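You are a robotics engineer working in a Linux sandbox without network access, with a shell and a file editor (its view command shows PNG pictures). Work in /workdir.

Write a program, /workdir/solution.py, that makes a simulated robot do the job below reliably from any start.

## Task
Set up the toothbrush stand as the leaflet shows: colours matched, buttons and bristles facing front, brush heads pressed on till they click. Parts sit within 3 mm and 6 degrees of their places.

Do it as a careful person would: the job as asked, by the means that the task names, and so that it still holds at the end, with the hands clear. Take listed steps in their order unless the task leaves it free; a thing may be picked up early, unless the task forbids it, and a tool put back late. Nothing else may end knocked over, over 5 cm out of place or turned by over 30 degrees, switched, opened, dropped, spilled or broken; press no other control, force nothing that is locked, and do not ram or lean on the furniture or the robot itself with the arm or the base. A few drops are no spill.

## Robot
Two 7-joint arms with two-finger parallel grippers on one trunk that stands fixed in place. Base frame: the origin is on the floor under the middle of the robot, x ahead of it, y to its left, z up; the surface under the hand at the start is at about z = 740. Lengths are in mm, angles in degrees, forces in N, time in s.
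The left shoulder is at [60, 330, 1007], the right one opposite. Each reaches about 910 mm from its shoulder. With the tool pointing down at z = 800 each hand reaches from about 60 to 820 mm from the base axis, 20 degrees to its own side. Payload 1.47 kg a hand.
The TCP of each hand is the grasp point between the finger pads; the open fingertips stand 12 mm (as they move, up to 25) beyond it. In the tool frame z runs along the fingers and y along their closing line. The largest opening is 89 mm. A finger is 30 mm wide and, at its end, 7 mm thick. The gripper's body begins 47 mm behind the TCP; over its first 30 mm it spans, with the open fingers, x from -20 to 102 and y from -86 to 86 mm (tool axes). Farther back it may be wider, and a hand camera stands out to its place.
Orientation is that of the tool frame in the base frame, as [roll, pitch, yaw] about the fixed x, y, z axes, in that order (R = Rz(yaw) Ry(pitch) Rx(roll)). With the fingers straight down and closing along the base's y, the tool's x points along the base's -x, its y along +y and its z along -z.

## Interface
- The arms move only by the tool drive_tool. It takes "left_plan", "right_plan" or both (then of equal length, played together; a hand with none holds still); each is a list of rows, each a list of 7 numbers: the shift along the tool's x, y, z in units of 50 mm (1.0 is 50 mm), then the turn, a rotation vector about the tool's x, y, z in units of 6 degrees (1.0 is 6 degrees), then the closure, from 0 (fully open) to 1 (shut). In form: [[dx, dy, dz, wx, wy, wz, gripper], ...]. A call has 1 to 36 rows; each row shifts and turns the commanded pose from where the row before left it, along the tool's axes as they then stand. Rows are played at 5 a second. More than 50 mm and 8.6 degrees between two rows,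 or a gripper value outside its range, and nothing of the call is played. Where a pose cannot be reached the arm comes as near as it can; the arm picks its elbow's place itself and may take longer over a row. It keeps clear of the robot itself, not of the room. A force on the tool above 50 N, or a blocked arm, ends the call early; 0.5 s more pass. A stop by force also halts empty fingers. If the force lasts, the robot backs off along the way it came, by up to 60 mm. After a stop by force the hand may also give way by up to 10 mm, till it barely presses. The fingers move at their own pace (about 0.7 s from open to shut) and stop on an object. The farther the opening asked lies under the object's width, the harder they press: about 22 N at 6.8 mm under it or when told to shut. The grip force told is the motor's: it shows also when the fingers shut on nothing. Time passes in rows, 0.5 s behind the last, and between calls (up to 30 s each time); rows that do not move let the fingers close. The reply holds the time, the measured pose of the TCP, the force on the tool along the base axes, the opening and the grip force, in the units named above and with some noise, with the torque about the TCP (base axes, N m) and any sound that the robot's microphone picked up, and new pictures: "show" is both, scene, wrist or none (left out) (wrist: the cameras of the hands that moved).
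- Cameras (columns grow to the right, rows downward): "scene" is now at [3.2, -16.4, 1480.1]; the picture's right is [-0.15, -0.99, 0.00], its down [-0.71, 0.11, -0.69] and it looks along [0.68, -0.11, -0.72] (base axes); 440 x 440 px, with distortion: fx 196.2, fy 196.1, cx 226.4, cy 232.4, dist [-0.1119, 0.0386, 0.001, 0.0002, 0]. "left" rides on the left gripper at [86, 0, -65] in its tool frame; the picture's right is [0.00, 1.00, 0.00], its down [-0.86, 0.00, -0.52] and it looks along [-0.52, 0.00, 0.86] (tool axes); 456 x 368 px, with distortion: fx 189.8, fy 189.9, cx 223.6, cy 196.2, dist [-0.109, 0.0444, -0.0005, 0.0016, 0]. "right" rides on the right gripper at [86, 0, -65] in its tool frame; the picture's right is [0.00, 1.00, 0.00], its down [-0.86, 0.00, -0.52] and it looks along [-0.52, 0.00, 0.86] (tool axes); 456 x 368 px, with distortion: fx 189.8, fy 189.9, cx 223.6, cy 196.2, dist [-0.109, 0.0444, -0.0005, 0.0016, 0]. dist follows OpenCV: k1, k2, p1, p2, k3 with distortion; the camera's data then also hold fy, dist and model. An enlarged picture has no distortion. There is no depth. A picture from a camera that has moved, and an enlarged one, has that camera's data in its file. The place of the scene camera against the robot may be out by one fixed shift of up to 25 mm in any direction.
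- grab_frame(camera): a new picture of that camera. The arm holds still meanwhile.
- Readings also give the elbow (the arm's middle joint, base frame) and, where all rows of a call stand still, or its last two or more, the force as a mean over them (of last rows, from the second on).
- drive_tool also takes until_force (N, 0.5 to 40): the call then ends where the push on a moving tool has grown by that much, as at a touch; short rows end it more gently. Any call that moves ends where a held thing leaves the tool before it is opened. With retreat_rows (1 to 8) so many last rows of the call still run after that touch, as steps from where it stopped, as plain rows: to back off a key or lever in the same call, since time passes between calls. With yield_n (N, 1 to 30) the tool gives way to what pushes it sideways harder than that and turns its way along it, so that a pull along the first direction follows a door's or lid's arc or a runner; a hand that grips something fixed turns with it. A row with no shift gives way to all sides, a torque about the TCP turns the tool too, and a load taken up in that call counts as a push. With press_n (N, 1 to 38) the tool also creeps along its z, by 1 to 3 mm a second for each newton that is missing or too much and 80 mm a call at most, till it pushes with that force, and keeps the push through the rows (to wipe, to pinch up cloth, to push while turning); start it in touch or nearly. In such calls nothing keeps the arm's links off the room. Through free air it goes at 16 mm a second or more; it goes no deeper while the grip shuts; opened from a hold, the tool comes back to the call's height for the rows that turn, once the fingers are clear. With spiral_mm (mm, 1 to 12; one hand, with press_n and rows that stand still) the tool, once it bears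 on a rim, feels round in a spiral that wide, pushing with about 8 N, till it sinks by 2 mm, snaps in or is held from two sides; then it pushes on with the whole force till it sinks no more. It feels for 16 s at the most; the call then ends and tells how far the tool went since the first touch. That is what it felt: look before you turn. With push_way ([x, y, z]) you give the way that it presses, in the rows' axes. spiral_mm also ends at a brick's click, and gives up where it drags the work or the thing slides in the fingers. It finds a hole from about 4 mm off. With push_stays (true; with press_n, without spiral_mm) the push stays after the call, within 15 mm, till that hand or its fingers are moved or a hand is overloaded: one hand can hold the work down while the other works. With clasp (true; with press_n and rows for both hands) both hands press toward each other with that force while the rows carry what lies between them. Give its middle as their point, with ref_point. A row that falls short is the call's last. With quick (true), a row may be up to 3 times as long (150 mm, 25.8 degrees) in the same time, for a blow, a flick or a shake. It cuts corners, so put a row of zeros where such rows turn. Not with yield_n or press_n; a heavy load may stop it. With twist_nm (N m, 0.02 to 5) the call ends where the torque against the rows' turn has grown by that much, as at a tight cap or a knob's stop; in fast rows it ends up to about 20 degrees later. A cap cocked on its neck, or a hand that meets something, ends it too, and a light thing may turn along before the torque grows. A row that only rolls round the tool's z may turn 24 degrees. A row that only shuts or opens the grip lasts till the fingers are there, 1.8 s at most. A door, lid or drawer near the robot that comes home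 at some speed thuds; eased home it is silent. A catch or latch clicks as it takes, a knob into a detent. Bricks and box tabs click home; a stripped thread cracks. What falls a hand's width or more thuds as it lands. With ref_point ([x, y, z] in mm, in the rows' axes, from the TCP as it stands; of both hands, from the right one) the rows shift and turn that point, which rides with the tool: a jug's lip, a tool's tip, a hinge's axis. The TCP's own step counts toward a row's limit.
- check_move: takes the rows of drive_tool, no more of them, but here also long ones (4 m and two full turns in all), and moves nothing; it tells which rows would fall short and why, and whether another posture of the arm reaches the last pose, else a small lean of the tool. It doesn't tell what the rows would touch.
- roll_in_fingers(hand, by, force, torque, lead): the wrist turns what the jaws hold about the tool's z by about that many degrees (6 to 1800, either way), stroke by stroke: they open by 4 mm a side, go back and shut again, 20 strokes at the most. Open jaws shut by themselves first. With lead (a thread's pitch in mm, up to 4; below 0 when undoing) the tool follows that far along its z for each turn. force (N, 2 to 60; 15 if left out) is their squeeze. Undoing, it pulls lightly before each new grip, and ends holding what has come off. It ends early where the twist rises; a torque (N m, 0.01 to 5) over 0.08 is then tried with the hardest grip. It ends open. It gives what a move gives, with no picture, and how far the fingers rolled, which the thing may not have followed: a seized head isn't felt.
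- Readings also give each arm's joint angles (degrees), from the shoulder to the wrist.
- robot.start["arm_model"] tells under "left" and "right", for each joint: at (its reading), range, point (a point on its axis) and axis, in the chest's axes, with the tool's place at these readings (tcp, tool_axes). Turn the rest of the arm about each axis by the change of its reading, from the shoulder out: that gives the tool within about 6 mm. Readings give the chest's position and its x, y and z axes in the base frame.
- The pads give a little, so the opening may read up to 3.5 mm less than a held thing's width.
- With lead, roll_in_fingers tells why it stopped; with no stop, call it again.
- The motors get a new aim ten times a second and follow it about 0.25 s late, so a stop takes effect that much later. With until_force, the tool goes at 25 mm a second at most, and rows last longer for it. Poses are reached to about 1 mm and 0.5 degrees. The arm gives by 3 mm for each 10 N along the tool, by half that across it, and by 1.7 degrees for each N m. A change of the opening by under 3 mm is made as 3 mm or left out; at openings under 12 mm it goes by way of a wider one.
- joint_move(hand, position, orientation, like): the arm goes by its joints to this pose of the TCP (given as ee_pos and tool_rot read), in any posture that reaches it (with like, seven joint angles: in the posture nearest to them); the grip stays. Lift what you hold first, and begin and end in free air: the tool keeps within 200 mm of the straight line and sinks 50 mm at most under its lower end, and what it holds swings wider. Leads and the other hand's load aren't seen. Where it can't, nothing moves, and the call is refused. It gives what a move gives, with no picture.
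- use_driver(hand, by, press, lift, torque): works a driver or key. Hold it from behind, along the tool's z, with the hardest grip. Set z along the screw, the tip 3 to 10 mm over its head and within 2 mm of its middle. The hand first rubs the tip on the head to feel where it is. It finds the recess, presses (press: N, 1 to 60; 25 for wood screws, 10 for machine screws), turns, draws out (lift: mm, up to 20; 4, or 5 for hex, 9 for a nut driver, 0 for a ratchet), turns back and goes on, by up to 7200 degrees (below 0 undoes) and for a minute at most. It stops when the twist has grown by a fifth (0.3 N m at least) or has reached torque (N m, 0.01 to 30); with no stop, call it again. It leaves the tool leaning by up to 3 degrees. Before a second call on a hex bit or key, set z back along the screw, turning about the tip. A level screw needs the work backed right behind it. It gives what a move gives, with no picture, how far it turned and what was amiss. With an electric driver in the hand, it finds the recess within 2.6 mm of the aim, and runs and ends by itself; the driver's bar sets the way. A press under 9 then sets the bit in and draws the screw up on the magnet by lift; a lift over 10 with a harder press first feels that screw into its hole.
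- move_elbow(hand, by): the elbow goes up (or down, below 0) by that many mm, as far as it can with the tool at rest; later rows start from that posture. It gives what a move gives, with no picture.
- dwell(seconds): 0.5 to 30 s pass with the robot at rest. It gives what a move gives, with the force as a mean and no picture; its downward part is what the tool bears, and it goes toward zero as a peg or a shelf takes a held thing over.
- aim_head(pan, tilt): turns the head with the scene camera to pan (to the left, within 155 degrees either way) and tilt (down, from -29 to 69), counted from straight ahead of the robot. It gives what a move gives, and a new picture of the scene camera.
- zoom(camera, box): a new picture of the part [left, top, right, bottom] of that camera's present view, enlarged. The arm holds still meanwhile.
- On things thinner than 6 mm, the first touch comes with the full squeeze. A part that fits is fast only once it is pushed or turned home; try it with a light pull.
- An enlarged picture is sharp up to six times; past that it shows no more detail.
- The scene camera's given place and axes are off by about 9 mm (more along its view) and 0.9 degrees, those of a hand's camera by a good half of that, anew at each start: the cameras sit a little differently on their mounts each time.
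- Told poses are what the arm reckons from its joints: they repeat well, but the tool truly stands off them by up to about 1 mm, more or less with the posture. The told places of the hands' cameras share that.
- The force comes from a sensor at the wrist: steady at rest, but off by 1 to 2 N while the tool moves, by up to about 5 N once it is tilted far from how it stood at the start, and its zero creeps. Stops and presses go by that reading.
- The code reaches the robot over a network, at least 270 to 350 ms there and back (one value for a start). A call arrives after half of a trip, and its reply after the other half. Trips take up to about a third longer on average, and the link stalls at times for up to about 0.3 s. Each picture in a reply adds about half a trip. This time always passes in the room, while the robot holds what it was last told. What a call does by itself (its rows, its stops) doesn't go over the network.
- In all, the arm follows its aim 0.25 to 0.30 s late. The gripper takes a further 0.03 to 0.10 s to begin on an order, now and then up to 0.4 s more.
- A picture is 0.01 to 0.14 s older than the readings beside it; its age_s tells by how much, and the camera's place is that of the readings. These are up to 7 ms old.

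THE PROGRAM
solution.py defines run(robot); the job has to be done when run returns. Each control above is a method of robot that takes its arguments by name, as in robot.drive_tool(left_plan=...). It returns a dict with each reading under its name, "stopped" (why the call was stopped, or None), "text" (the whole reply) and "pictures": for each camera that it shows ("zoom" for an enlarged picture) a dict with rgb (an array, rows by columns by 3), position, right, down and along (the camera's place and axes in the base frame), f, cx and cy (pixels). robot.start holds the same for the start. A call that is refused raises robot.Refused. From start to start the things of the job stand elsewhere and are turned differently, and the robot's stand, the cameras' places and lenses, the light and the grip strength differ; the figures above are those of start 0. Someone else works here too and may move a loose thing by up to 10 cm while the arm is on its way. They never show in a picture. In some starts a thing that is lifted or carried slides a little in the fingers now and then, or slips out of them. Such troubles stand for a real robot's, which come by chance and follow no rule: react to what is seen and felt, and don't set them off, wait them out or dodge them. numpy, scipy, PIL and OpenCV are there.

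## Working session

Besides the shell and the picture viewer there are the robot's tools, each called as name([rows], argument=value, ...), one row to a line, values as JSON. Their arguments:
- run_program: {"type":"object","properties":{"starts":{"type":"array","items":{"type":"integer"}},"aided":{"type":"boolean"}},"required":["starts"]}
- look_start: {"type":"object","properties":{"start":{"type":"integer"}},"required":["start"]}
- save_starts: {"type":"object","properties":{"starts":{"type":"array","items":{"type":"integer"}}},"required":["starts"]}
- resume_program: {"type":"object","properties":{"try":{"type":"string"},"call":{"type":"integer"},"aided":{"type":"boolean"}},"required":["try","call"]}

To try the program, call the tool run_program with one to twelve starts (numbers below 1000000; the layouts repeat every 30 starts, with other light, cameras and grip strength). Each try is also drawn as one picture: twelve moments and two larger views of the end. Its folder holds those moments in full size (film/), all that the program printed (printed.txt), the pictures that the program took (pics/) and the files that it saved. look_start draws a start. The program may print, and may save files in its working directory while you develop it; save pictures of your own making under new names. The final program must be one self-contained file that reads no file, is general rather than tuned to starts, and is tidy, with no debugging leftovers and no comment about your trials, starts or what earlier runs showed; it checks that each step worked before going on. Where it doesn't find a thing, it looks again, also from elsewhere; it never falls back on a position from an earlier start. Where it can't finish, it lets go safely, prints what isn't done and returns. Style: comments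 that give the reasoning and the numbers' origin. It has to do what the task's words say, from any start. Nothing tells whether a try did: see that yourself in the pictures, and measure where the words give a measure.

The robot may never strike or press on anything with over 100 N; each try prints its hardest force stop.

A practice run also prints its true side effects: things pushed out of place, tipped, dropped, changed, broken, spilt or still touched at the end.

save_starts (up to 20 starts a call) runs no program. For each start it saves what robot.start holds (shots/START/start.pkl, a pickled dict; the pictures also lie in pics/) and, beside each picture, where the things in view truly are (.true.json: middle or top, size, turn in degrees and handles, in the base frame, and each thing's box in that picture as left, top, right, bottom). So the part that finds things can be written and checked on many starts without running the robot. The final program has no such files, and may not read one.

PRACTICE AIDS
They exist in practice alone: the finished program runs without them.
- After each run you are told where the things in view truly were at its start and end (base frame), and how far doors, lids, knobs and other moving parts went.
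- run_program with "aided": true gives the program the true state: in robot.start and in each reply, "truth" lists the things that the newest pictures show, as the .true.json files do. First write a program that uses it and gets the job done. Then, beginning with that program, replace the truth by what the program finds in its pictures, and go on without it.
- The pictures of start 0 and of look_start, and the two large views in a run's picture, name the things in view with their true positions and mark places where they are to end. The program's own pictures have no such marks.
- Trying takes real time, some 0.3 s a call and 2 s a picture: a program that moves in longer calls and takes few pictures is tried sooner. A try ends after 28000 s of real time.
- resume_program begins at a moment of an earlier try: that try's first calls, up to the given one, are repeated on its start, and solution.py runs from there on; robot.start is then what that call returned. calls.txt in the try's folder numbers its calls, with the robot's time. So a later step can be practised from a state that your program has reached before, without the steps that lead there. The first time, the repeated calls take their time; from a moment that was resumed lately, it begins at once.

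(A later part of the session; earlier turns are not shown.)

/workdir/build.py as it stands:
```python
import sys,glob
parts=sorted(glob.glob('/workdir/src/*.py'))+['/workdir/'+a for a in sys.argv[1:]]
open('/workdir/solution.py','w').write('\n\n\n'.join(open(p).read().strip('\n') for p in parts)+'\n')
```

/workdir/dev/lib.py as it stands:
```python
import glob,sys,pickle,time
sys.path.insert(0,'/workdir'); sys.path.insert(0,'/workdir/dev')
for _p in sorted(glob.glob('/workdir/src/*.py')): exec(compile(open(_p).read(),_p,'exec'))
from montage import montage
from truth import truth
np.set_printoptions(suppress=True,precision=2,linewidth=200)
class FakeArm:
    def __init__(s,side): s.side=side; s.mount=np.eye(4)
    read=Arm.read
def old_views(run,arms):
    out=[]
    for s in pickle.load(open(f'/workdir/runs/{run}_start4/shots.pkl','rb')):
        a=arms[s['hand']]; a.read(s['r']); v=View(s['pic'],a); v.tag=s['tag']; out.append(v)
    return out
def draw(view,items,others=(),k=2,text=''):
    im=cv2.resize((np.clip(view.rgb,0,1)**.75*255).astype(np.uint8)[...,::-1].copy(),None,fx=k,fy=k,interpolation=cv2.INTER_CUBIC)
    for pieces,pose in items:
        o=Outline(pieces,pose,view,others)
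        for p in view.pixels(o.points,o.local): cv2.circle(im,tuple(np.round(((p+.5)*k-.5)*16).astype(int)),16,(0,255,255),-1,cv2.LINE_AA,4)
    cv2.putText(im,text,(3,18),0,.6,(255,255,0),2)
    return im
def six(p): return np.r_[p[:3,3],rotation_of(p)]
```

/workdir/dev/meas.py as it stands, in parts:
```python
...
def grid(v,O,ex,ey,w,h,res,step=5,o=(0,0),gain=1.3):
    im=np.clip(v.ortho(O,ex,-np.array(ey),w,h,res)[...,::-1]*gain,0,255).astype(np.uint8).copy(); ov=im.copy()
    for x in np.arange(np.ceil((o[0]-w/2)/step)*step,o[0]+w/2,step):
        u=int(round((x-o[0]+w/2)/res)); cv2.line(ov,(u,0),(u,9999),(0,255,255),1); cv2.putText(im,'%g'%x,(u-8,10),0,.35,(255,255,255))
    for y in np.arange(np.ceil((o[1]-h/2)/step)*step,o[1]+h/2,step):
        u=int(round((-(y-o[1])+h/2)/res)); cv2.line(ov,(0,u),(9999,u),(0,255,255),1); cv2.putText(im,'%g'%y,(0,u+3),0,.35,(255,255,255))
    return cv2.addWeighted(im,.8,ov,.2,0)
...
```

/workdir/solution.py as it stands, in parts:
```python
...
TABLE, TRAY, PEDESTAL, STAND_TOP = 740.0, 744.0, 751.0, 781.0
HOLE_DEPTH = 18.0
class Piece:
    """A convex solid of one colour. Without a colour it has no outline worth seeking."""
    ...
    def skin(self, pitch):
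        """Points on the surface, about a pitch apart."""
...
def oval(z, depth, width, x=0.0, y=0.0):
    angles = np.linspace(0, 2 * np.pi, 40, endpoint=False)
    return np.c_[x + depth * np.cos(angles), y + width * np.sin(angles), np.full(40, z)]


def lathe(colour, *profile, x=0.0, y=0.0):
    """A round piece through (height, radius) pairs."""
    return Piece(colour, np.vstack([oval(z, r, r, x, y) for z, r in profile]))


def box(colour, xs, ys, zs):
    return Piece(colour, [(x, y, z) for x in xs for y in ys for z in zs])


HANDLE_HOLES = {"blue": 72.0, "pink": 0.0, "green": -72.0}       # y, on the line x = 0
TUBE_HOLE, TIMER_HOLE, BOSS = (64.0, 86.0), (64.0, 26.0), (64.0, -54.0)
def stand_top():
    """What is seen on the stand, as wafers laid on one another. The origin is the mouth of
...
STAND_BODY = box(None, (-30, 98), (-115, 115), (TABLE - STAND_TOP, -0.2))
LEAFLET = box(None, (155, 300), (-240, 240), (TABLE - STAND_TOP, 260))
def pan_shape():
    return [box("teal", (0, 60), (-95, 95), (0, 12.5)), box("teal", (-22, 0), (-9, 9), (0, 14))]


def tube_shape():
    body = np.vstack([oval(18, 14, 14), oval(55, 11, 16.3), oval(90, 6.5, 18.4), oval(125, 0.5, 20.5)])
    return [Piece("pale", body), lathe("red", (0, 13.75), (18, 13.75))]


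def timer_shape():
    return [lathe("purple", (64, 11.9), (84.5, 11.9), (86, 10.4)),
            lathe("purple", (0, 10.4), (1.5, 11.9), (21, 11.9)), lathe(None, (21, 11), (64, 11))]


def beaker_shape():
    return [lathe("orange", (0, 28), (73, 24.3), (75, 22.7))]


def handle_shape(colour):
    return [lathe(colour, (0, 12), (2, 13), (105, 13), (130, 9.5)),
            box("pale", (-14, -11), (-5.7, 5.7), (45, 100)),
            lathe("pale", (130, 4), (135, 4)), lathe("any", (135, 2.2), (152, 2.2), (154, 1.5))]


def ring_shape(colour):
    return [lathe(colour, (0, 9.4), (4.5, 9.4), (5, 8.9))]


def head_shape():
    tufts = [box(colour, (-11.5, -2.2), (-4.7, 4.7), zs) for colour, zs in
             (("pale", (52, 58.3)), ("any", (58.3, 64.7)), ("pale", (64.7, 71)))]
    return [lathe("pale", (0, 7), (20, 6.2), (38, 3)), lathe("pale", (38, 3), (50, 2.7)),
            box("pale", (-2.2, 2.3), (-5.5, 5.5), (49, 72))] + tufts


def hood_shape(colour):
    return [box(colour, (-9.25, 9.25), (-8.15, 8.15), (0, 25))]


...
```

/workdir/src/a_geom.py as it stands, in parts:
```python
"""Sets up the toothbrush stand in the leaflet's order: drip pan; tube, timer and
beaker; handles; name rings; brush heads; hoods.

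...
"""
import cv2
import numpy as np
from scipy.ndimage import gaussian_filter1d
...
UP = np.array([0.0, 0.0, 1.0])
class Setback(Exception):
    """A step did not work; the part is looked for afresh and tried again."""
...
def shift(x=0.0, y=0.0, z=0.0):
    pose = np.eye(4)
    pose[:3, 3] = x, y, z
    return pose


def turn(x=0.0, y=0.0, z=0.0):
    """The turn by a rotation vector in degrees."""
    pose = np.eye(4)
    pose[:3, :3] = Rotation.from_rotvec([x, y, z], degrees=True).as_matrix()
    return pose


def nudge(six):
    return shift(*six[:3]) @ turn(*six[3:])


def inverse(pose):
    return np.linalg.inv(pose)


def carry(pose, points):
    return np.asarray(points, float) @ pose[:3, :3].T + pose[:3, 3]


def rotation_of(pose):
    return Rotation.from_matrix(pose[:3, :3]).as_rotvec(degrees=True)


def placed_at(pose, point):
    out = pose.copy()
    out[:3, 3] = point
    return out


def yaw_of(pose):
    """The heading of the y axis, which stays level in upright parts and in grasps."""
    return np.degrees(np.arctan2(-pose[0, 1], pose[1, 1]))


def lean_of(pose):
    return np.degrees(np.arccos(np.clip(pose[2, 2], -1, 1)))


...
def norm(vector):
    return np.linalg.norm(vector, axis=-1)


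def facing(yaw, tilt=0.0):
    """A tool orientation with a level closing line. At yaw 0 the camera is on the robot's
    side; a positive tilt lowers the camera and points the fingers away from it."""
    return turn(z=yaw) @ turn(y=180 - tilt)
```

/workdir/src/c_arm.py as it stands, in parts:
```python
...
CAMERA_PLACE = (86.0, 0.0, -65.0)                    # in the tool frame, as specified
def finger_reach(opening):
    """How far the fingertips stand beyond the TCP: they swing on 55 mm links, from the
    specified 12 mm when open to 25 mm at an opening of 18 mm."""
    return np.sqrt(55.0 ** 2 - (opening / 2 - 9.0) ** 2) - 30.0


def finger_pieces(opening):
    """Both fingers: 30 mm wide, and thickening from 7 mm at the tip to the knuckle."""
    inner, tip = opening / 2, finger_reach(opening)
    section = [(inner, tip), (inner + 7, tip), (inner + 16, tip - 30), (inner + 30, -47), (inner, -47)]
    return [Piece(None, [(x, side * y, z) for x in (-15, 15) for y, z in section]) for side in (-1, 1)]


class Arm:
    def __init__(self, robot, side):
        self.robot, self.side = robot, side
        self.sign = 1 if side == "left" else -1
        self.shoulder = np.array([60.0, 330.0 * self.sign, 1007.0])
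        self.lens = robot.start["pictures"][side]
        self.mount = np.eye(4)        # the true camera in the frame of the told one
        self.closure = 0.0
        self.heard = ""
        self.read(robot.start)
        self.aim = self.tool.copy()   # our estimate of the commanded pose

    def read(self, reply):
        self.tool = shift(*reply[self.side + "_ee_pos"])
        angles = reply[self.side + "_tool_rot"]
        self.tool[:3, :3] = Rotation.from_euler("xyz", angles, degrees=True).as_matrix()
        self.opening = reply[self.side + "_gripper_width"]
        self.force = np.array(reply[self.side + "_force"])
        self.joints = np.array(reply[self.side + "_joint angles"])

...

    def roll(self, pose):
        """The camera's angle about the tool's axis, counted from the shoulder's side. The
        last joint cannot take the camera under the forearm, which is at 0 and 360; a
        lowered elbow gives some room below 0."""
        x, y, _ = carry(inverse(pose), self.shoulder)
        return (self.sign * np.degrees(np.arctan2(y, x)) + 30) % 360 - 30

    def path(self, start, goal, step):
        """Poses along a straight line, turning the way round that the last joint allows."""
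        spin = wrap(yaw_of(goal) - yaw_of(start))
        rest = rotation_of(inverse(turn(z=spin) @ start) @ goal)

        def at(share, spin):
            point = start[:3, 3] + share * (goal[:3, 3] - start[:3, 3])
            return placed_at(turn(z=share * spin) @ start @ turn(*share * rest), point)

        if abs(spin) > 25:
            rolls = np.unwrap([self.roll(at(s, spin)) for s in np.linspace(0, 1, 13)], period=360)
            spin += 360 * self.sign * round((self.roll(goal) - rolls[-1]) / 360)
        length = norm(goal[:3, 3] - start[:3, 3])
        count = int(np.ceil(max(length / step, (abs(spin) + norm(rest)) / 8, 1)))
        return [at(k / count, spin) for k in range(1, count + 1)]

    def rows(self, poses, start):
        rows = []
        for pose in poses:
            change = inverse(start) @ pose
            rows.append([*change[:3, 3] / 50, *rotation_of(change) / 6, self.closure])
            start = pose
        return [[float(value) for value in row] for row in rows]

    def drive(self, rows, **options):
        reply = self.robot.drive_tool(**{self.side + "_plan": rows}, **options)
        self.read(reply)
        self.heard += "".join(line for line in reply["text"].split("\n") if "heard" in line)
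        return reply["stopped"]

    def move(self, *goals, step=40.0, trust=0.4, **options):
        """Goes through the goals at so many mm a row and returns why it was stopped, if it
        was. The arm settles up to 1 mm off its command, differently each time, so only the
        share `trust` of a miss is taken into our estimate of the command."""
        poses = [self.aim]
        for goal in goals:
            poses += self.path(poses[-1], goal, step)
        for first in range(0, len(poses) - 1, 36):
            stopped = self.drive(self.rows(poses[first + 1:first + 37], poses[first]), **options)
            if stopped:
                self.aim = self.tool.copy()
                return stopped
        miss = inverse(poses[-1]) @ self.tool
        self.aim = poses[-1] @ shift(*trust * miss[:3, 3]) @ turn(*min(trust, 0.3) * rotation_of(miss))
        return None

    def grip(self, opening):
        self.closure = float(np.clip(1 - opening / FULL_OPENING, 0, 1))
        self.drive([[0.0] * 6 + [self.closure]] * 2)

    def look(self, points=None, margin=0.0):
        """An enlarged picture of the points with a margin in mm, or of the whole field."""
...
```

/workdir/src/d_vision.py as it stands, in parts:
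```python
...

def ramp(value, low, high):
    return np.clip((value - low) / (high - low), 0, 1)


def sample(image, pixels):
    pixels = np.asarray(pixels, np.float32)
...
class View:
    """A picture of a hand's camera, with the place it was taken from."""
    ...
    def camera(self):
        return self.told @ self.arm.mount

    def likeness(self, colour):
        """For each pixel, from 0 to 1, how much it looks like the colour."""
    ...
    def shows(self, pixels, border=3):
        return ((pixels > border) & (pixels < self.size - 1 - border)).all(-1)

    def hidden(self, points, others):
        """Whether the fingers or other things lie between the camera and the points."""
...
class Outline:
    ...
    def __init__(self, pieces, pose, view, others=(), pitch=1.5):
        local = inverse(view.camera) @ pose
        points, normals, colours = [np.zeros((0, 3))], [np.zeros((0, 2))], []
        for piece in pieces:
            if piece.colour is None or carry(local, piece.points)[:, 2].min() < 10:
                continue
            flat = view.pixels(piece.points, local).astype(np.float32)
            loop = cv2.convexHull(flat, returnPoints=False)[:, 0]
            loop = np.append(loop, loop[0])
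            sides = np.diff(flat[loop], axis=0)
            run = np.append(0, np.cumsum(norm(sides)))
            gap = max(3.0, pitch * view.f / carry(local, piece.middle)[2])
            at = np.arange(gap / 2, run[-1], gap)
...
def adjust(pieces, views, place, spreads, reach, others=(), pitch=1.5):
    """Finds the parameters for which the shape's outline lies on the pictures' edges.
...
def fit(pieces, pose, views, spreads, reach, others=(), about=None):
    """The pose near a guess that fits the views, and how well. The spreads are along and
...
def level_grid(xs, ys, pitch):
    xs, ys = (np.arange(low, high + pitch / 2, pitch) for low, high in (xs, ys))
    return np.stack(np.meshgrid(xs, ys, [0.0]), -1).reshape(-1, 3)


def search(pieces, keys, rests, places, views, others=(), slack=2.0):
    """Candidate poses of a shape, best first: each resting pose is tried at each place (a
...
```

View /workdir/tmp/t.png

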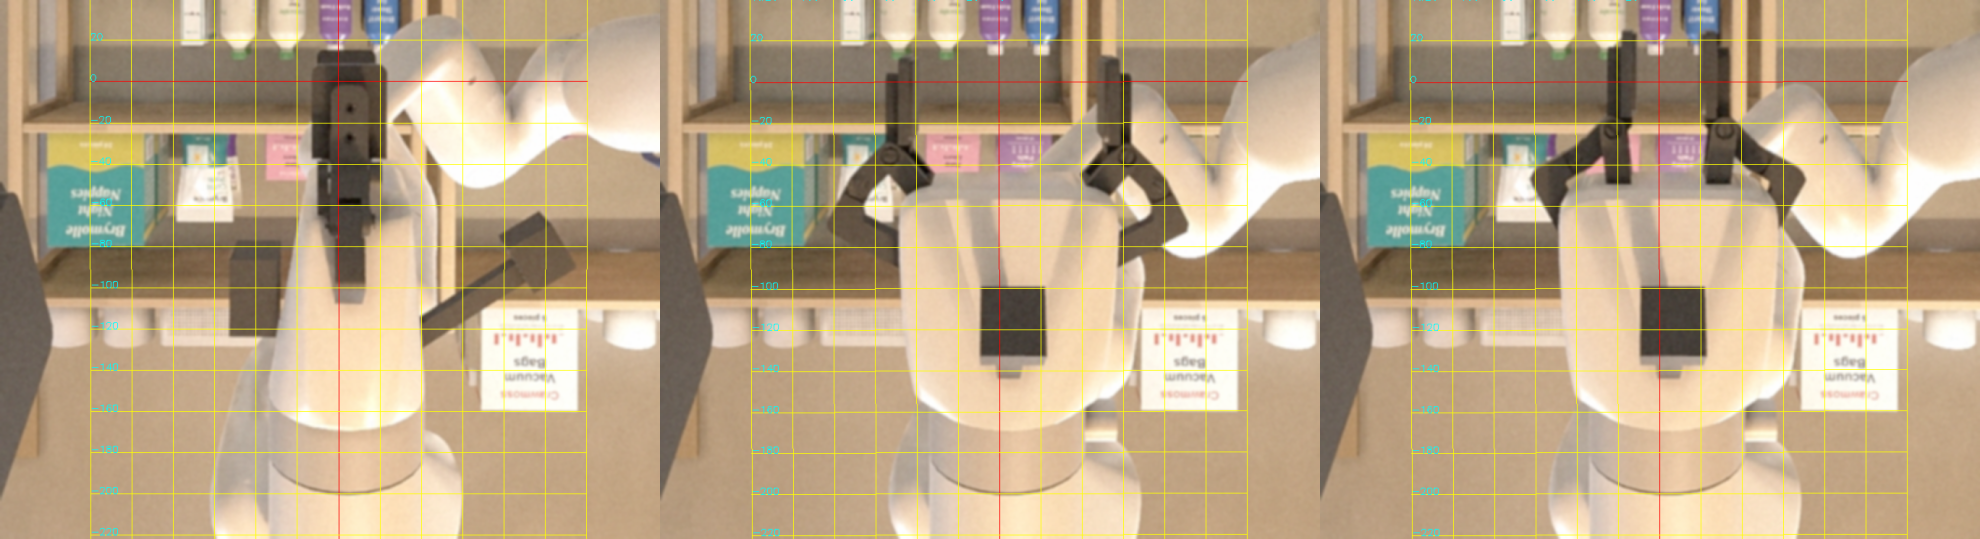

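```bash
cd /workdir
python3 - <<'E'
s=open('/workdir/src/c_arm.py').read()
a=s.index('def finger_pieces'); b=s.index('class Arm:')
s=s[:a]+'''def finger_pieces(opening):
    """Both fingers: 30 mm wide, 7 mm thick at the tip and 14 mm from just behind it."""
    inner, tip = opening / 2, finger_reach(opening)
    section = [(inner, tip), (inner + 7, tip), (inner + 14, tip - 9), (inner + 14, -47), (inner, -47)]
    return [Piece(None, [(x, side * y, z) for x in (-15, 15) for y, z in section]) for side in (-1, 1)]


# The rest of the hand, as the other hand's camera shows it: palm, camera, the box across
# from it, and wrist.
HAND = [Piece(None, [(i * x, j * y, z) for i in (-1, 1) for j in (-1, 1)
                     for x, y, z in ((20, 52, -47), (38, 55, -160))]),
        box(None, (70, 108), (-17, 17), (-105, -60)), box(None, (30, 85), (-8, 8), (-130, -85)),
        box(None, (-58, -30), (-16, 16), (-127, -75)), lathe(None, (-160, 42), (-220, 75), (-320, 85))]


@functools.lru_cache
def hand_pieces(opening):
    """The whole hand, with the links that swing out from the knuckles as it opens."""
    knuckle, elbow = finger_reach(opening) - 38, 54 + 0.37 * opening
    section = [(opening / 2 + 14, knuckle), (elbow, knuckle - 27), (elbow, -78), (opening / 2, -78)]
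    links = [Piece(None, [(x, side * y, z) for x in (-15, 15) for y, z in section]) for side in (-1, 1)]
    return finger_pieces(opening) + links + HAND


'''+s[b:]
s=s.replace('''        self.lens = robot.start''','''        self.park = shift(350, 450 * self.sign, 1080) @ facing(60 * self.sign)
        self.lens = robot.start''')
a=s.index('    def roll(self'); b=s.index('    def path(')
s=s[:a]+'''    def roll(self, pose):
        """The camera's angle about the tool's axis, counted from the shoulder's side. The
        last joint cannot take the camera under the forearm, which is at 0 and 360; a
        lowered elbow gives some room below 0."""
        x, y, _ = carry(inverse(pose), self.shoulder)
        return (self.sign * np.degrees(np.arctan2(y, x)) + 25) % 360 - 25

    def strain(self, pose):
        """Zero for a pose well within reach, rising toward the limits, and inf beyond."""
        stretch, roll = self.stretch(pose), self.roll(pose)
        if not 215 < stretch < 632 or not -5 < roll < 325:
            return np.inf
        return 2 * ramp(stretch, 590, 632) + 2 * ramp(abs(roll - 160), 130, 165)

'''+s[b:]
a=s.index('    def move(self'); b=s.index('    def grip(')
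s=s[:a]+'''    def poses(self, goals, step):
        poses = [self.aim]
        for goal in goals:
            poses += self.path(poses[-1], goal, step)
        return poses

    def can_follow(self, *goals):
        poses = self.poses(goals, 40.0)
        poses = poses[::-(len(poses) // 35 + 1)][::-1]
        reply = self.robot.check_move(**{self.side + "_plan": self.rows(poses, self.aim)})
        return "fall short" not in reply["text"]

    def move(self, *goals, step=40.0, trust=0.4, **options):
        """Goes through the goals at so many mm a row and returns why it was stopped, if it
        was. The arm settles up to 1 mm off its command, differently each time, so only the
        share `trust` of a miss is taken into our estimate of the command."""
        poses = self.poses(goals, step)
        for first in range(0, len(poses) - 1, 36):
            stopped = self.drive(self.rows(poses[first + 1:first + 37], poses[first]), **options)
            if stopped:
                self.aim = self.tool.copy()
                return stopped
        miss = inverse(poses[-1]) @ self.tool
        if norm(miss[:3, 3]) > 8 or norm(rotation_of(miss)) > 5:
            self.aim = self.tool.copy()
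            return "the arm fell short"
        self.aim = poses[-1] @ shift(*trust * miss[:3, 3]) @ turn(*min(trust, 0.3) * rotation_of(miss))
        return None

    def straighten(self):
        """At the parking place, takes the posture with the elbow up and the last joint on
        the side of its limit that roll() assumes. The arm's own choice drifts from it."""
        angles = Rotation.from_matrix(self.park[:3, :3]).as_euler("xyz", degrees=True)
        self.read(self.robot.joint_move(hand=self.side, position=self.park[:3, 3].tolist(),
                                        orientation=angles.tolist(), like=[5, -38, -22, 130, -12, 85, -130]))
        self.aim = self.tool.copy()

'''+s[b:]
open('/workdir/src/c_arm.py','w').write(s)

s=open('/workdir/src/a_geom.py').read()
s=s.replace('import cv2\n','import functools\n\nimport cv2\n')
s=s.replace('''def facing(''','''def ramp(value, low, high):
    return np.clip((value - low) / (high - low), 0, 1)


def facing(''')
open('/workdir/src/a_geom.py','w').write(s)
s=open('/workdir/src/d_vision.py').read()
s=s.replace('''def ramp(value, low, high):
    return np.clip((value - low) / (high - low), 0, 1)


''','')
s=s.replace('''        local = inverse(view.camera) @ pose
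        points, normals, colours = [np''','''        local = inverse(view.camera) @ pose
        pieces = [piece for piece in pieces if piece.colour]
        points, normals, colours = [np''').replace("if piece.colour is None or carry(local","if carry(local")
open('/workdir/src/d_vision.py','w').write(s)
E
cat > src/e_parts.py <<'E'

# ---------------------------------------------------------------- parts

class Part:
    """A part's shape, how it is gripped, where it belongs and where it was last seen."""

    keys = ()            # (colour, point) pairs that show in any picture of the part
    period = 360         # the turn after which it looks the same; 0 for a round part
    rests = ()           # when it lies: (roll about its axis, rise of that axis) pairs
    contact = (0, 0, 0)  # where the fingers take it
    bite = 10.0          # how far the fingertips reach past that point
    width = 0.0          # what the opening reads when it is held
    leeway = 14.0        # how much wider the fingers open to go round it
    grips = {}           # the tool's headings relative to it, each with a cost
    way = -UP            # the direction in which it goes home, in the stand's frame
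    travel = HOLE_DEPTH  # how far it goes from the first possible touch
    push = 4.0           # the force at which that move ends

    def __init__(self, name, pieces, home, base=None):
        self.name, self.pieces, self.base = name, pieces, base
        self.home = home         # in the stand's frame
        self.pose = None
        self.done = False
        self.upset = False       # it has fallen, so it may be either way up
        self.points = np.vstack([piece.points for piece in pieces])
        self.cloud = np.vstack([piece.skin(4.0) for piece in pieces])
        self.height = self.points[:, 2].max()
        self.middle = (self.points.min(0) + self.points.max(0)) / 2

    def headings(self, step):
        return np.arange(0, self.period or 1, step)

    def standing(self, step=20):
        """Upright poses over the origin, on a surface at height zero."""
        return [turn(z=yaw) for yaw in self.headings(step)]

    def fallen(self):
        """The other poses in which it can come to rest. Longer parts need finer turns."""
        step = 360 / np.ceil(np.pi * self.height / 8)
        poses = [turn(z=yaw) @ turn(y=90 - rise) @ turn(z=roll)
                 for roll, rise in self.rests for yaw in np.arange(0, 360, step)]
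        return [self.grounded(pose) for pose in poses]

    def grounded(self, pose):
        """The pose moved so that the middle is over the origin and the lowest point at zero."""
        x, y, _ = carry(pose, self.middle)
        return shift(-x, -y, -carry(pose, self.points)[:, 2].min()) @ pose

    def face(self, views, others):
        """Settles what the outline leaves open about the heading; False if it could not."""
        return True

    def end_up(self, views, others):
        """Settles what the outline leaves open about which end is the top."""
        return True

    def flip(self):
        self.pose = self.pose @ shift(z=self.height) @ turn(x=180)

    def patch(self, view, points, normal, others):
        """The pixels of those surface points that face the camera and are not hidden."""
        points, normal = carry(self.pose, points), self.pose[:3, :3] @ normal
        sight = view.camera[:3, 3] - points
        pixels = view.pixels(points)
        return pixels[(sight @ normal > 0.3 * norm(sight)) & view.shows(pixels) & ~view.hidden(points, others)]


ANY_GRIP = {yaw: 0.0 for yaw in range(0, 360, 15)}


class Pan(Part):
    keys = (("teal", (30, 60, 5)), ("teal", (30, -60, 5)))
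    contact, bite, width = (-17.5, 0, 8), 5.5, 18.1      # the tab; the fingers clear the wall
    grips = {0: 0.0, 180: 3.0}
    way, travel, push = np.array([1.0, 0.0, 0.0]), 60.0, 6.0

    def standing(self, step=4):
        return super().standing(step)


class Tube(Part):
    keys = (("red", (0, 0, 16)), ("pale", (0, 0, 110)))
    period, rests = 180, ((0, -7),)
    contact, width, leeway = (0, 0, 96), 12.0, 24.0
    grips = {90: 0.0, 270: 0.0}                          # flat faces, which fixes its heading

    def face(self, views, others):
        """The label is on the front only; its print makes that face uneven in tone."""
        ys, zs = (grid.ravel() for grid in np.meshgrid(np.arange(-9, 9.1), np.arange(50, 95.1)))
        votes = []
        for side in (-1, 1):
            points = np.c_[side * np.interp(zs, (55, 90), (10.5, 6.2)), ys, zs]
            for view in views:
                pixels = self.patch(view, points, np.array([side, 0, 0.12]), others)
                if len(pixels) > 0.7 * len(points):
                    tone = view.tone[..., 1]
                    print_share = np.mean(sample(cv2.GaussianBlur(tone, (0, 0), 4) - tone, pixels) > 0.06)
                    votes.append(-side * np.clip(print_share - 0.06, -0.06, 0.1))
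        if sum(votes) < 0:
            self.pose = self.pose @ turn(z=180)
        return abs(sum(votes)) > 0.03


class Timer(Part):
    keys = (("purple", (0, 0, 76)), ("purple", (0, 0, 16)))
    period, rests = 0, ((0, 0),)
    contact, bite, width = (0, 0, 76), 9.0, 23.8
    grips = ANY_GRIP

    def end_up(self, views, others):
        """The reddish sand is in the lower bulb."""
        redness = 0.0
        for view in views:
            for z, sign in ((26, 1), (60, -1)):
                tone = sample(view.tone, view.pixels(carry(self.pose, oval(z, 2, 2)))).mean(0)
                redness += sign * (tone[0] - tone[1])
        if redness < 0:
            self.flip()
        return True


class Beaker(Part):
    keys = (("orange", (0, 0, 20)), ("orange", (0, 0, 60)))
    period, rests = 0, ((0, -3),)
    contact, width, leeway = (0, 0, 55), 51.0, 18.0
    grips = ANY_GRIP
    travel = 9.0

    def fallen(self):
        return super().fallen() + [self.grounded(turn(x=180))]


class Handle(Part):
    rests = ((0, 0),)
    contact, width = (0, 0, 101), 26.0                   # the palm then clears the shaft
    # Within 35 degrees of front or back the pads miss the button. From the front, the
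    # camera can check the heading in the hand.
    grips = {side + yaw: side / 120 + abs(yaw) / 60 for side in (0, 180) for yaw in range(-30, 31, 10)}

    def __init__(self, colour):
        home = shift(0, HANDLE_HOLES[colour], -HOLE_DEPTH)
        super().__init__(colour + " handle", handle_shape(colour), home)
        self.keys = ((colour, (0, 0, 115)), (colour, (0, 0, 25)))

    def standing(self, step=90):
        return super().standing(step)

    def face(self, views, others):
        """Turns the pose to where the white panel is, or else to the side not yet seen."""
        angles = np.arange(0, 360, 5)
        total, count = np.zeros(len(angles)), np.zeros(len(angles))
        for k, angle in enumerate(angles):
            normal = turn(z=angle)[:3, :3] @ [-1, 0, 0]
            for view in views:
                pixels = self.patch(view, 13.5 * normal + np.outer(np.arange(50, 78, 3), UP), normal, others)
                if len(pixels):
                    total[k] += (1 - sample(view.likeness(self.pieces[0].colour), pixels)).sum()
                    count[k] += len(pixels)
        white = gaussian_filter1d((total + 0.3) / (count + 1), 3, mode="wrap")
        self.pose = self.pose @ turn(z=angles[white.argmax()])
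        return white.max() > 0.55


class Ring(Part):
    period = 0
    contact, bite, width, leeway = (0, 0, 2.5), 2.5, 17.3, 16.0
    grips = ANY_GRIP
    travel, push = 24.0, 3.0

    def __init__(self, colour, handle):
        super().__init__(colour + " name ring", ring_shape(colour), handle.home @ shift(z=130), handle)
        self.keys = ((colour, (6.8, 0, 5)), (colour, (-6.8, 0, 5)))

    def fallen(self):
        return [self.grounded(turn(z=yaw) @ turn(y=lean)) for yaw in range(0, 360, 30) for lean in (35, 90)]


class Head(Part):
    keys = (("pale", (0, 0, 68)), ("pale", (0, 0, 15)))
    rests = ((0, -3), (90, -1), (180, 3), (270, -1))
    contact, bite, width = (-2, 0, 60), 12.0, 10.8       # across the plate, which fixes its heading
    grips = {180: 0.0, 0: 2.0}       # from the back, the white head shows against the table
    travel, push = 19.0, 3.0

    def __init__(self, colour, ring):
        super().__init__(colour + " handle's brush head", head_shape(), ring.home @ shift(z=5), ring)


class Hood(Part):
    period, rests = 180, ((0, 0), (90, 0))
    contact, bite, width = (0, 0, 16), 8.0, 16.3
    grips = {180: 0.0, 0: 0.5, 90: 1.0, 270: 1.0}
    travel, push = 23.0, 3.0

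    def __init__(self, colour, head):
        super().__init__(colour + " hood", hood_shape(colour), head.home @ shift(-4.5, 0, 48.5), head)
        self.keys = ((colour, (0, 0, 12)),)

    def standing(self, step=15):
        return super().standing(step)


def all_parts():
    """In the leaflet's order. Of each three, the one farthest from the left arm comes first."""
    parts = [Pan("drip pan", pan_shape(), shift(-30, 0, 746.3 - STAND_TOP)),
             Tube("paste tube", tube_shape(), shift(*TUBE_HOLE, -HOLE_DEPTH)),
             Timer("sand timer", timer_shape(), shift(*TIMER_HOLE, -HOLE_DEPTH)),
             Beaker("beaker", beaker_shape(), shift(*BOSS))]
    colours = ("green", "pink", "blue")
    parts += [Handle(colour) for colour in colours]
    for kind in (Ring, Head, Hood):
        parts += [kind(colour, base) for colour, base in zip(colours, parts[-3:])]
    return parts

E
cat > src/f_scene.py <<'E'

# ---------------------------------------------------------------- the scene: moving in it

RIMS = 757.0             # the trays' rims, sockets and pedestals reach no higher


class Scene:
    """What is known to stand where, and moves that keep clear of it."""

    def __init__(self, robot):
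        self.robot = robot
        self.arms = [Arm(robot, "right"), Arm(robot, "left")]
        self.parts = all_parts()
        self.top = stand_top()
        self.stand = None
        self.fixed = np.vstack([STAND_BODY.skin(8.0), self.top[-1].skin(5.0), LEAFLET.skin(15.0)])

    def placed(self, but=()):
        return [part for part in self.parts if part.pose is not None and part not in but]

    def others(self, *but):
        """What can hide a part from a camera."""
        things = [(part.pieces, part.pose) for part in self.placed(but)]
        return things + [([STAND_BODY, LEAFLET], self.stand)]

    def cloud(self, *but):
        return np.vstack([carry(self.stand, self.fixed)]
                         + [carry(part.pose, part.cloud) for part in self.placed(but)])

    @staticmethod
    def room(pieces, pose, cloud):
        """The gap between pieces and a cloud of points, up to 30 mm; below 0 they overlap."""
        local = carry(inverse(pose), cloud)
        gap = 30.0
        for piece in pieces:
            near = local[norm(local - piece.middle) < piece.radius + gap]
            if len(near):
                gap = min(gap, (near @ piece.faces[:, :3].T + piece.faces[:, 3]).max(1).min())
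        return gap

    @staticmethod
    def lowest(pieces, pose):
        return min(carry(pose, piece.points)[:, 2].min() for piece in pieces)

    def route(self, arm, goal):
        """Up, across and down to the goal, as low as is clear, since a part that slips
        should fall little. With a load, a detour past the front may allow a lower way."""
        start = arm.aim
        cloud = self.cloud(arm.load)
        hand = hand_pieces(round(arm.opening))
        load = arm.load.pieces if arm.load else []

        def clear(pose):
            solids = [(hand, pose)] + ([(load, pose @ arm.held)] if load else [])
            return all(self.lowest(*solid) > RIMS + 3 and self.room(*solid, cloud) > 9 for solid in solids)

        def crossing(z, back):
            ends = [placed_at(pose, (*pose[:2, 3], z)) for pose in (start, goal)]
            front = min(start[0, 3], goal[0, 3]) - back
            detour = [placed_at(pose, (front, *pose[1:3, 3])) for pose in ends] if back else []
            return [ends[0], *detour, ends[1]]

        for z in np.arange(min(start[2, 3], goal[2, 3]), 1200, 15.0):
            for back in (0, 70, 120) if load else (0,):
                corners = crossing(z, back)
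                # Where the crossing is lower than an end, the way to that end must be free too.
                legs = [start] * int(z < start[2, 3]) + corners + [goal] * int(z < goal[2, 3])
                poses = (pose for a, b in zip(legs, legs[1:]) for pose in arm.path(a, b, 15.0))
                if all(arm.stretch(pose) > 200 and clear(pose) for pose in poses):
                    return corners + [goal]
        raise Setback("no clear way")

    def travel(self, arm, goal):
        for other in self.arms:
            if other is not arm and norm(other.tool[:3, 3] - other.park[:3, 3]) > 20:
                self.follow(other, self.route(other, other.park))
        route = self.route(arm, goal)
        # Once the upper arm has rolled this far, the shoulder soon meets a limit.
        if (abs(arm.joints[2]) > 75 and not arm.load) or not arm.can_follow(*route):
            self.follow(arm, self.route(arm, arm.park))
            arm.straighten()
            route = self.route(arm, goal)
            if not arm.can_follow(*route):
                raise Setback("out of reach")
        self.follow(arm, route)

    def follow(self, arm, route, **options):
        stopped = arm.move(*route, **options)
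        if stopped:
            raise Setback(stopped)

    def view_of(self, arm, point, distance, yaw):
        """A tool pose whose camera looks at a point from a distance, with about that heading.
        The point lies 18 degrees off the tool's axis, well clear of the fingers."""
        cloud = self.cloud()
        options = []
        for swing in range(-180, 180, 15):
            for tilt in range(-45, 46, 15):
                pose = shift(*point) @ facing(yaw + swing, tilt) @ turn(y=-18) @ shift(z=-distance) @ turn(y=18)
                pose = pose @ shift(*-np.array(CAMERA_PLACE))
                options.append((arm.strain(pose) + abs(swing) / 30 + abs(tilt) / 30, pose))
        for cost, pose in sorted(options, key=lambda option: option[0]):
            hand = hand_pieces(round(arm.opening))
            if cost < np.inf and all(self.room(hand, shift(z=up) @ pose, cloud) > 15 for up in (0, 40, 80, 120)):
                return pose
        raise Setback("no place to look from")

    def observe(self, arm, points, distance, yaw, margin=10.0):
        points = np.array(points, float)
        self.travel(arm, self.view_of(arm, (points.min(0) + points.max(0)) / 2, distance, yaw))
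        return arm.look(points, margin)

    def find_stand(self, arm):
        """Looks over the table from on high until the stand's top is made out."""
        keys = [("pale", (x, y, 0)) for x, y in ((30, -95), (30, 95), (32, 0), (85, 55), (-20, -36))]
        rests = [shift(z=STAND_TOP) @ turn(z=yaw) for yaw in range(-45, 46, 3)]
        for x, y in ((420, 60), (420, -60), (380, 250)):
            self.follow(arm, [shift(x, y * arm.sign, 1100) @ facing(10 * arm.sign)])
            views = [arm.look([(400, -230, STAND_TOP), (400, 260, STAND_TOP), (720, 0, STAND_TOP)] if y == 60 else None)]
            for pose in search(self.top, keys, rests, level_grid((300, 750), (-350, 350), 3), views, slack=3)[:3]:
                pose, found = fit(self.top, pose, views, (10, 10, 10, 1, 1, 4), 5)
                if found > 0.7:
                    self.stand = shift(*pose[:2, 3], STAND_TOP) @ turn(z=yaw_of(pose))
                    return
        raise Setback("the stand is not in sight")

    def calibrate(self, arm):
        """Fits the camera's mount and the stand's place together. Opposite headings tell a
        shifted camera from a shifted stand, two distances tell a tilted camera from a
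        shifted one, and a sideways move tells a rolled camera from a turned stand."""
        corners = carry(self.stand, self.top[0].points)
        middle = corners.mean(0)
        views = []
        for distance, yaw, aside in ((280, 15, 150), (280, 15, -40), (170, 15, 0), (190, 180, 0), (290, 180, 0)):
            point = middle + [0, aside * arm.sign, 0]
            self.travel(arm, self.view_of(arm, point, distance, yaw * arm.sign))
            views.append(arm.look(corners, 8))
        stand = self.stand

        def place(values, view):
            return view.camera @ inverse(nudge(values[6:])) @ inverse(view.camera) @ stand @ nudge(values[:6])

        spreads = (10, 10, 0.01, 0.01, 0.01, 3) + (6, 6, 6, 0.6, 0.6, 0.6)
        values, found = adjust(self.top, views, place, spreads, 12, pitch=3)
        if found < 0.7:
            raise Setback("the stand is not clear in the pictures")
        arm.mount, self.stand = arm.mount @ nudge(values[6:]), stand @ nudge(values[:6])
        return views

    def survey(self, arm, x, y, again=0):
        """Three views of the table around a point of the stand's frame, from other sides
        each time it is asked again."""
        corners = [(x + i * 145, y + j * 145, z - STAND_TOP) for i in (-1, 1) for j in (-1, 1) for z in (TABLE, 800)]
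        corners = carry(self.stand, corners)
        return [self.observe(arm, corners, 340, (yaw + 45 * again) * arm.sign) for yaw in (20, 110, 200)]

E
python3 - <<'E'
s=open('/workdir/src/c_arm.py').read()
s=s.replace('''        self.closure = 0.0
''','''        self.closure = 0.0
        self.load = self.held = None  # the part in the fingers and its pose in the tool frame
''',1)
open('/workdir/src/c_arm.py','w').write(s)
E
cat > dev/rec.py <<'E'
import pickle as _pickle, time as _time, traceback as _tb
np.set_printoptions(suppress=True,linewidth=200,precision=2)
_VIEWS=[]
_oldinit=View.__init__
def _init(self,picture,arm):
    _oldinit(self,picture,arm); self.n=len(_VIEWS)
    _VIEWS.append(dict(pic={**picture,'rgb':cv2.imencode('.png',picture['rgb'])[1]},side=arm.side,tool=arm.tool.copy(),opening=arm.opening,mount=arm.mount.copy()))
View.__init__=_init
def six(p): return np.r_[p[:3,3],rotation_of(p)]
def _save(**kw): _pickle.dump(dict(views=_VIEWS,**kw),open('rec.pkl','wb'))
E
cat > dev/tail_survey.py <<'E'
def run(robot):
    sc=Scene(robot)
    try:
        for arm in sc.arms:
            sc.follow(arm,[placed_at(arm.tool,(*arm.tool[:2,3],1080)),placed_at(arm.tool,arm.park[:3,3])]); arm.straighten(); print(arm.joints)
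        sc.find_stand(sc.arms[0]); print('stand',six(sc.stand))
        stands={}
        for arm in sc.arms:
            views=sc.calibrate(arm); print(arm.side,'mount',six(arm.mount),'stand',six(sc.stand),arm.joints); stands[arm.side]=sc.stand
            for v in views: P,q=fit(sc.top,sc.stand,[v],[2,2,2,.3,.3,.3],2); print('   ',six(v.tool)[:3],round(yaw_of(v.tool)),round(lean_of(v.tool)),six(inverse(sc.stand)@P),round(q,2))
            for v in sc.survey(arm,-10,290*arm.sign): print('   survey',v.n,six(v.tool)[:3],round(yaw_of(v.tool)),round(lean_of(v.tool)),arm.joints)
    except Exception: print(_tb.format_exc())
    _save(mounts={a.side:a.mount for a in sc.arms},stand=sc.stand)
    print('cpu',_time.process_time())
E
python3 build.py dev/rec.py dev/tail_survey.py && python3 -c "
import time;t=time.time()
import solution as s;print(time.time()-t); p=s.all_parts(); print([(q.name,len(q.cloud),len(q.fallen())) for q in p],time.time()-t)"
```

```text
0.4256598949432373
[('drip pan', 2096, 0), ('paste tube', 844, 50), ('sand timer', 542, 34), ('beaker', 1054, 31), ('green handle', 936, 61), ('pink handle', 936, 61), ('blue handle', 936, 61), ('green name ring', 84, 24), ('pink name ring', 84, 24), ('blue name ring', 84, 24), ("green handle's brush head", 386, 116), ("pink handle's brush head", 386, 116), ("blue handle's brush head", 386, 116), ('green hood', 192, 20), ('pink hood', 192, 20), ('blue hood', 192, 20)] 0.5008134841918945
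```

run_program(starts=[0,3,10])

```text
start 0: the program ran to its end; ended at 27 s after 10 calls; force stops 0; side effects: none; picture: runs/010_start0/film.png
truly, at the start (base frame, mm): toothbrush handle middle [674.0, 262.0, 821.0], turned -114.0 degrees; name ring middle [475.0, 178.0, 754.0], turned -89.0 degrees; bristle hood middle [509.0, 267.0, 756.0], turned 112.0 degrees; toothbrush handle middle [675.0, 182.0, 821.0], turned -74.0 degrees; name ring middle [473.0, 338.0, 754.0], turned -89.0 degrees; bristle hood middle [565.0, 157.0, 756.0], turned 101.0 degrees; toothbrush handle middle [673.0, 342.0, 821.0], turned -59.0 degrees; name ring middle [474.0, 258.0, 754.0], turned -89.0 degrees; bristle hood middle [535.0, 339.0, 756.0], turned -89.0 degrees; drip pan middle [484.0, -325.0, 751.0], turned -90.0 degrees; mint paste tube middle [637.0, -288.0, 806.0], turned -144.0 degrees; sand timer middle [575.0, -256.0, 787.0], turned -84.0 degrees; rinsing beaker middle [635.0, -395.0, 782.0], turned -90.0 degrees; click-on brush head middle [601.0, 341.0, 780.0], turned -89.0 degrees; click-on brush head middle [602.0, 261.0, 780.0], turned -89.0 degrees; click-on brush head middle [603.0, 181.0, 780.0], turned -89.0 degrees
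truly, at the end (base frame, mm): toothbrush handle middle [674.0, 262.0, 821.0], turned -114.0 degrees; name ring middle [475.0, 178.0, 754.0], turned -89.0 degrees; bristle hood middle [509.0, 267.0, 756.0], turned 112.0 degrees; toothbrush handle middle [675.0, 182.0, 821.0], turned -74.0 degrees; name ring middle [473.0, 338.0, 754.0], turned -89.0 degrees; bristle hood middle [565.0, 157.0, 756.0], turned 101.0 degrees; toothbrush handle middle [673.0, 342.0, 821.0], turned -59.0 degrees; name ring middle [474.0, 258.0, 754.0], turned -89.0 degrees; bristle hood middle [535.0, 339.0, 756.0], turned -89.0 degrees; drip pan middle [484.0, -325.0, 751.0], turned -90.0 degrees; mint paste tube middle [637.0, -288.0, 806.0], turned -144.0 degrees; sand timer middle [575.0, -256.0, 787.0], turned -84.0 degrees; rinsing beaker middle [635.0, -395.0, 782.0], turned -90.0 degrees; click-on brush head middle [601.0, 341.0, 780.0], turned -89.0 degrees; click-on brush head middle [602.0, 261.0, 780.0], turned -89.0 degrees; click-on brush head middle [603.0, 181.0, 780.0], turned -89.0 degrees
[   7.4  -35.1  -21.1  127.3  -12.    86.  -129.4]
[   7.3  -35.   -21.1  127.3  -12.    86.  -129.3]
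Traceback (most recent call last):
  File "solution.py", line 998, in run
    sc.find_stand(sc.arms[0]); print('stand',six(sc.stand))
    ~~~~~~~~~~~~~^^^^^^^^^^^^
  File "solution.py", line 948, in find_stand
    raise Setback("the stand is not in sight")
<run_path>.Setback: the stand is not in sight

cpu 8.953279407

start 3: the program ran to its end; ended at 93 s after 55 calls; force stops 0; side effects: none; picture: runs/010_start3/film.png
truly, at the start (base frame, mm): toothbrush handle middle [515.0, 405.0, 821.0], turned -115.0 degrees; name ring middle [315.0, 325.0, 754.0], turned -90.0 degrees; bristle hood middle [400.0, 433.0, 756.0], turned 51.0 degrees; toothbrush handle middle [515.0, 325.0, 821.0], turned -75.0 degrees; name ring middle [315.0, 485.0, 754.0], turned -90.0 degrees; bristle hood middle [377.0, 325.0, 756.0], turned -90.0 degrees; toothbrush handle middle [515.0, 485.0, 821.0], turned -60.0 degrees; name ring middle [315.0, 405.0, 754.0], turned -90.0 degrees; bristle hood middle [377.0, 485.0, 756.0], turned -90.0 degrees; drip pan middle [334.0, -175.0, 751.0], turned -90.0 degrees; mint paste tube middle [485.0, -95.0, 806.0], turned -90.0 degrees; sand timer middle [409.0, -195.0, 787.0], turned -112.0 degrees; rinsing beaker middle [485.0, -245.0, 782.0], turned -90.0 degrees; click-on brush head middle [443.0, 485.0, 780.0], turned -90.0 degrees; click-on brush head middle [443.0, 405.0, 780.0], turned -90.0 degrees; click-on brush head middle [443.0, 325.0, 780.0], turned -90.0 degrees
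truly, at the end (base frame, mm): toothbrush handle middle [515.0, 405.0, 821.0], turned -115.0 degrees; name ring middle [315.0, 325.0, 754.0], turned -90.0 degrees; bristle hood middle [400.0, 433.0, 756.0], turned 51.0 degrees; toothbrush handle middle [515.0, 325.0, 821.0], turned -75.0 degrees; name ring middle [315.0, 485.0, 754.0], turned -90.0 degrees; bristle hood middle [377.0, 325.0, 756.0], turned -90.0 degrees; toothbrush handle middle [515.0, 485.0, 821.0], turned -60.0 degrees; name ring middle [315.0, 405.0, 754.0], turned -90.0 degrees; bristle hood middle [377.0, 485.0, 756.0], turned -90.0 degrees; drip pan middle [334.0, -175.0, 751.0], turned -90.0 degrees; mint paste tube middle [485.0, -95.0, 806.0], turned -90.0 degrees; sand timer middle [409.0, -195.0, 787.0], turned -112.0 degrees; rinsing beaker middle [485.0, -245.0, 782.0], turned -90.0 degrees; click-on brush head middle [443.0, 485.0, 780.0], turned -90.0 degrees; click-on brush head middle [443.0, 405.0, 780.0], turned -90.0 degrees; click-on brush head middle [443.0, 325.0, 780.0], turned -90.0 degrees
[   7.2  -35.1  -21.   127.4  -12.1   85.9 -129.2]
[   7.2  -35.1  -21.1  127.4  -11.9   85.9 -129.1]
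stand [418.96 112.58 781.     0.     0.     0.31]
right mount [2.   2.25 9.53 0.35 0.12 0.56] stand [425.32 115.69 781.     0.01  -0.01  -0.05] [ 76.2  10.9 -21.2 104.2  -9.9  57.6  60.4]
    [451.9 -36.7 982.8] -15 180 [-0.1  -0.19  0.31 -0.06 -0.05 -0.01] 0.99
    [451.9 153.3 983.1] -15 180 [-0.11 -0.04  0.08  0.   -0.13  0.  ] 1.0
    [484.9 104.4 878.1] -15 180 [ 0.06  0.07 -0.05 -0.   -0.1   0.02] 1.0
    [425.3 112.1 896.8] 180 180 [ 0.03  0.12 -0.1  -0.02  0.12 -0.01] 1.0
    [401.8 112.3 985.5] 180 165 [-0.03 -0.08 -0.    0.01  0.02 -0.02] 1.0
   survey 6 [ 398.  -167.6 1028.7] -20 180 [ 44.3 -15.8 -20.  122.1  -5.4  72.8  46.7]
   survey 7 [ 422.3 -156.2 1028.4] -110 180 [ 44.3 -15.8 -20.  122.1  -5.4  72.8  46.7]
   survey 8 [ 433.5 -180.2 1028.5] 160 180 [ 44.3 -15.8 -20.  122.1  -5.4  72.8  46.7]
left mount [ 5.61  3.67  5.56  0.19 -0.51  0.39] stand [426.88 115.9  781.01  -0.    -0.01  -0.03] [ 41.8 -21.7  -5.6 139.1 -14.3  51.   44.3]
    [457.7 265.7 981.5] 15 180 [-0.04  0.29  0.2   0.04 -0.16  0.01] 1.0
    [457.1  75.2 980.8] 15 180 [ 0.05 -0.03  0.07 -0.04 -0.15  0.  ] 1.0
    [490.9 124.7 877.3] 15 180 [-0.11 -0.15 -0.19 -0.01 -0.13 -0.01] 1.0
    [431.5 115.  897.5] 180 180 [-0.19 -0.26  0.24  0.02  0.19  0.  ] 0.97
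    [406.9 115.8 985.4] 180 165 [0.25 0.15 0.33 0.03 0.06 0.02] 1.0
   survey 14 [ 401.2  393.9 1028.3] 35 180 [ 26.2 -22.4 -32.8 125.1 -12.3  74.3  18.8]
   survey 15 [ 424.   387.5 1028.1] 110 180 [ 26.2 -22.4 -32.8 125.1 -12.3  74.3  18.8]
   survey 16 [ 435.   412.6 1028.7] -160 180 [ 26.2 -22.4 -32.8 125.1 -12.3  74.3  18.8]
cpu 8.332938117

start 10: the program ran to its end; ended at 31 s after 10 calls; force stops 0; side effects: none; picture: runs/010_start10/film.png
truly, at the start (base frame, mm): toothbrush handle middle [615.0, 205.0, 821.0], turned -115.0 degrees; name ring middle [415.0, 125.0, 754.0], turned -90.0 degrees; bristle hood middle [541.0, 165.0, 756.0], turned -68.0 degrees; toothbrush handle middle [615.0, 125.0, 821.0], turned -75.0 degrees; name ring middle [415.0, 285.0, 754.0], turned -90.0 degrees; bristle hood middle [477.0, 125.0, 756.0], turned -90.0 degrees; toothbrush handle middle [615.0, 285.0, 821.0], turned -60.0 degrees; name ring middle [415.0, 205.0, 754.0], turned -90.0 degrees; bristle hood middle [477.0, 285.0, 756.0], turned -90.0 degrees; drip pan middle [400.0, -373.0, 751.0], turned -87.0 degrees; mint paste tube middle [509.0, -284.0, 806.0], turned -134.0 degrees; sand timer middle [481.0, -366.0, 787.0], turned 30.0 degrees; rinsing beaker middle [555.0, -435.0, 782.0], turned -87.0 degrees; click-on brush head middle [543.0, 285.0, 780.0], turned -90.0 degrees; click-on brush head middle [543.0, 205.0, 780.0], turned -90.0 degrees; click-on brush head middle [543.0, 125.0, 780.0], turned -90.0 degrees
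truly, at the end (base frame, mm): toothbrush handle middle [615.0, 205.0, 821.0], turned -115.0 degrees; name ring middle [415.0, 125.0, 754.0], turned -90.0 degrees; bristle hood middle [541.0, 165.0, 756.0], turned -68.0 degrees; toothbrush handle middle [615.0, 125.0, 821.0], turned -75.0 degrees; name ring middle [415.0, 285.0, 754.0], turned -90.0 degrees; bristle hood middle [477.0, 125.0, 756.0], turned -90.0 degrees; toothbrush handle middle [615.0, 285.0, 821.0], turned -60.0 degrees; name ring middle [415.0, 205.0, 754.0], turned -90.0 degrees; bristle hood middle [477.0, 285.0, 756.0], turned -90.0 degrees; drip pan middle [400.0, -373.0, 751.0], turned -87.0 degrees; mint paste tube middle [509.0, -284.0, 806.0], turned -134.0 degrees; sand timer middle [481.0, -366.0, 787.0], turned 30.0 degrees; rinsing beaker middle [555.0, -435.0, 782.0], turned -87.0 degrees; click-on brush head middle [543.0, 285.0, 780.0], turned -90.0 degrees; click-on brush head middle [543.0, 205.0, 780.0], turned -90.0 degrees; click-on brush head middle [543.0, 125.0, 780.0], turned -90.0 degrees
[   7.4  -34.8  -21.1  127.1  -12.    86.2 -129.2]
[   7.   -34.8  -20.7  127.1  -11.9   86.1 -129.3]
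Traceback (most recent call last):
  File "solution.py", line 998, in run
    sc.find_stand(sc.arms[0]); print('stand',six(sc.stand))
    ~~~~~~~~~~~~~^^^^^^^^^^^^
  File "solution.py", line 948, in find_stand
    raise Setback("the stand is not in sight")
<run_path>.Setback: the stand is not in sight

cpu 14.648837568
```

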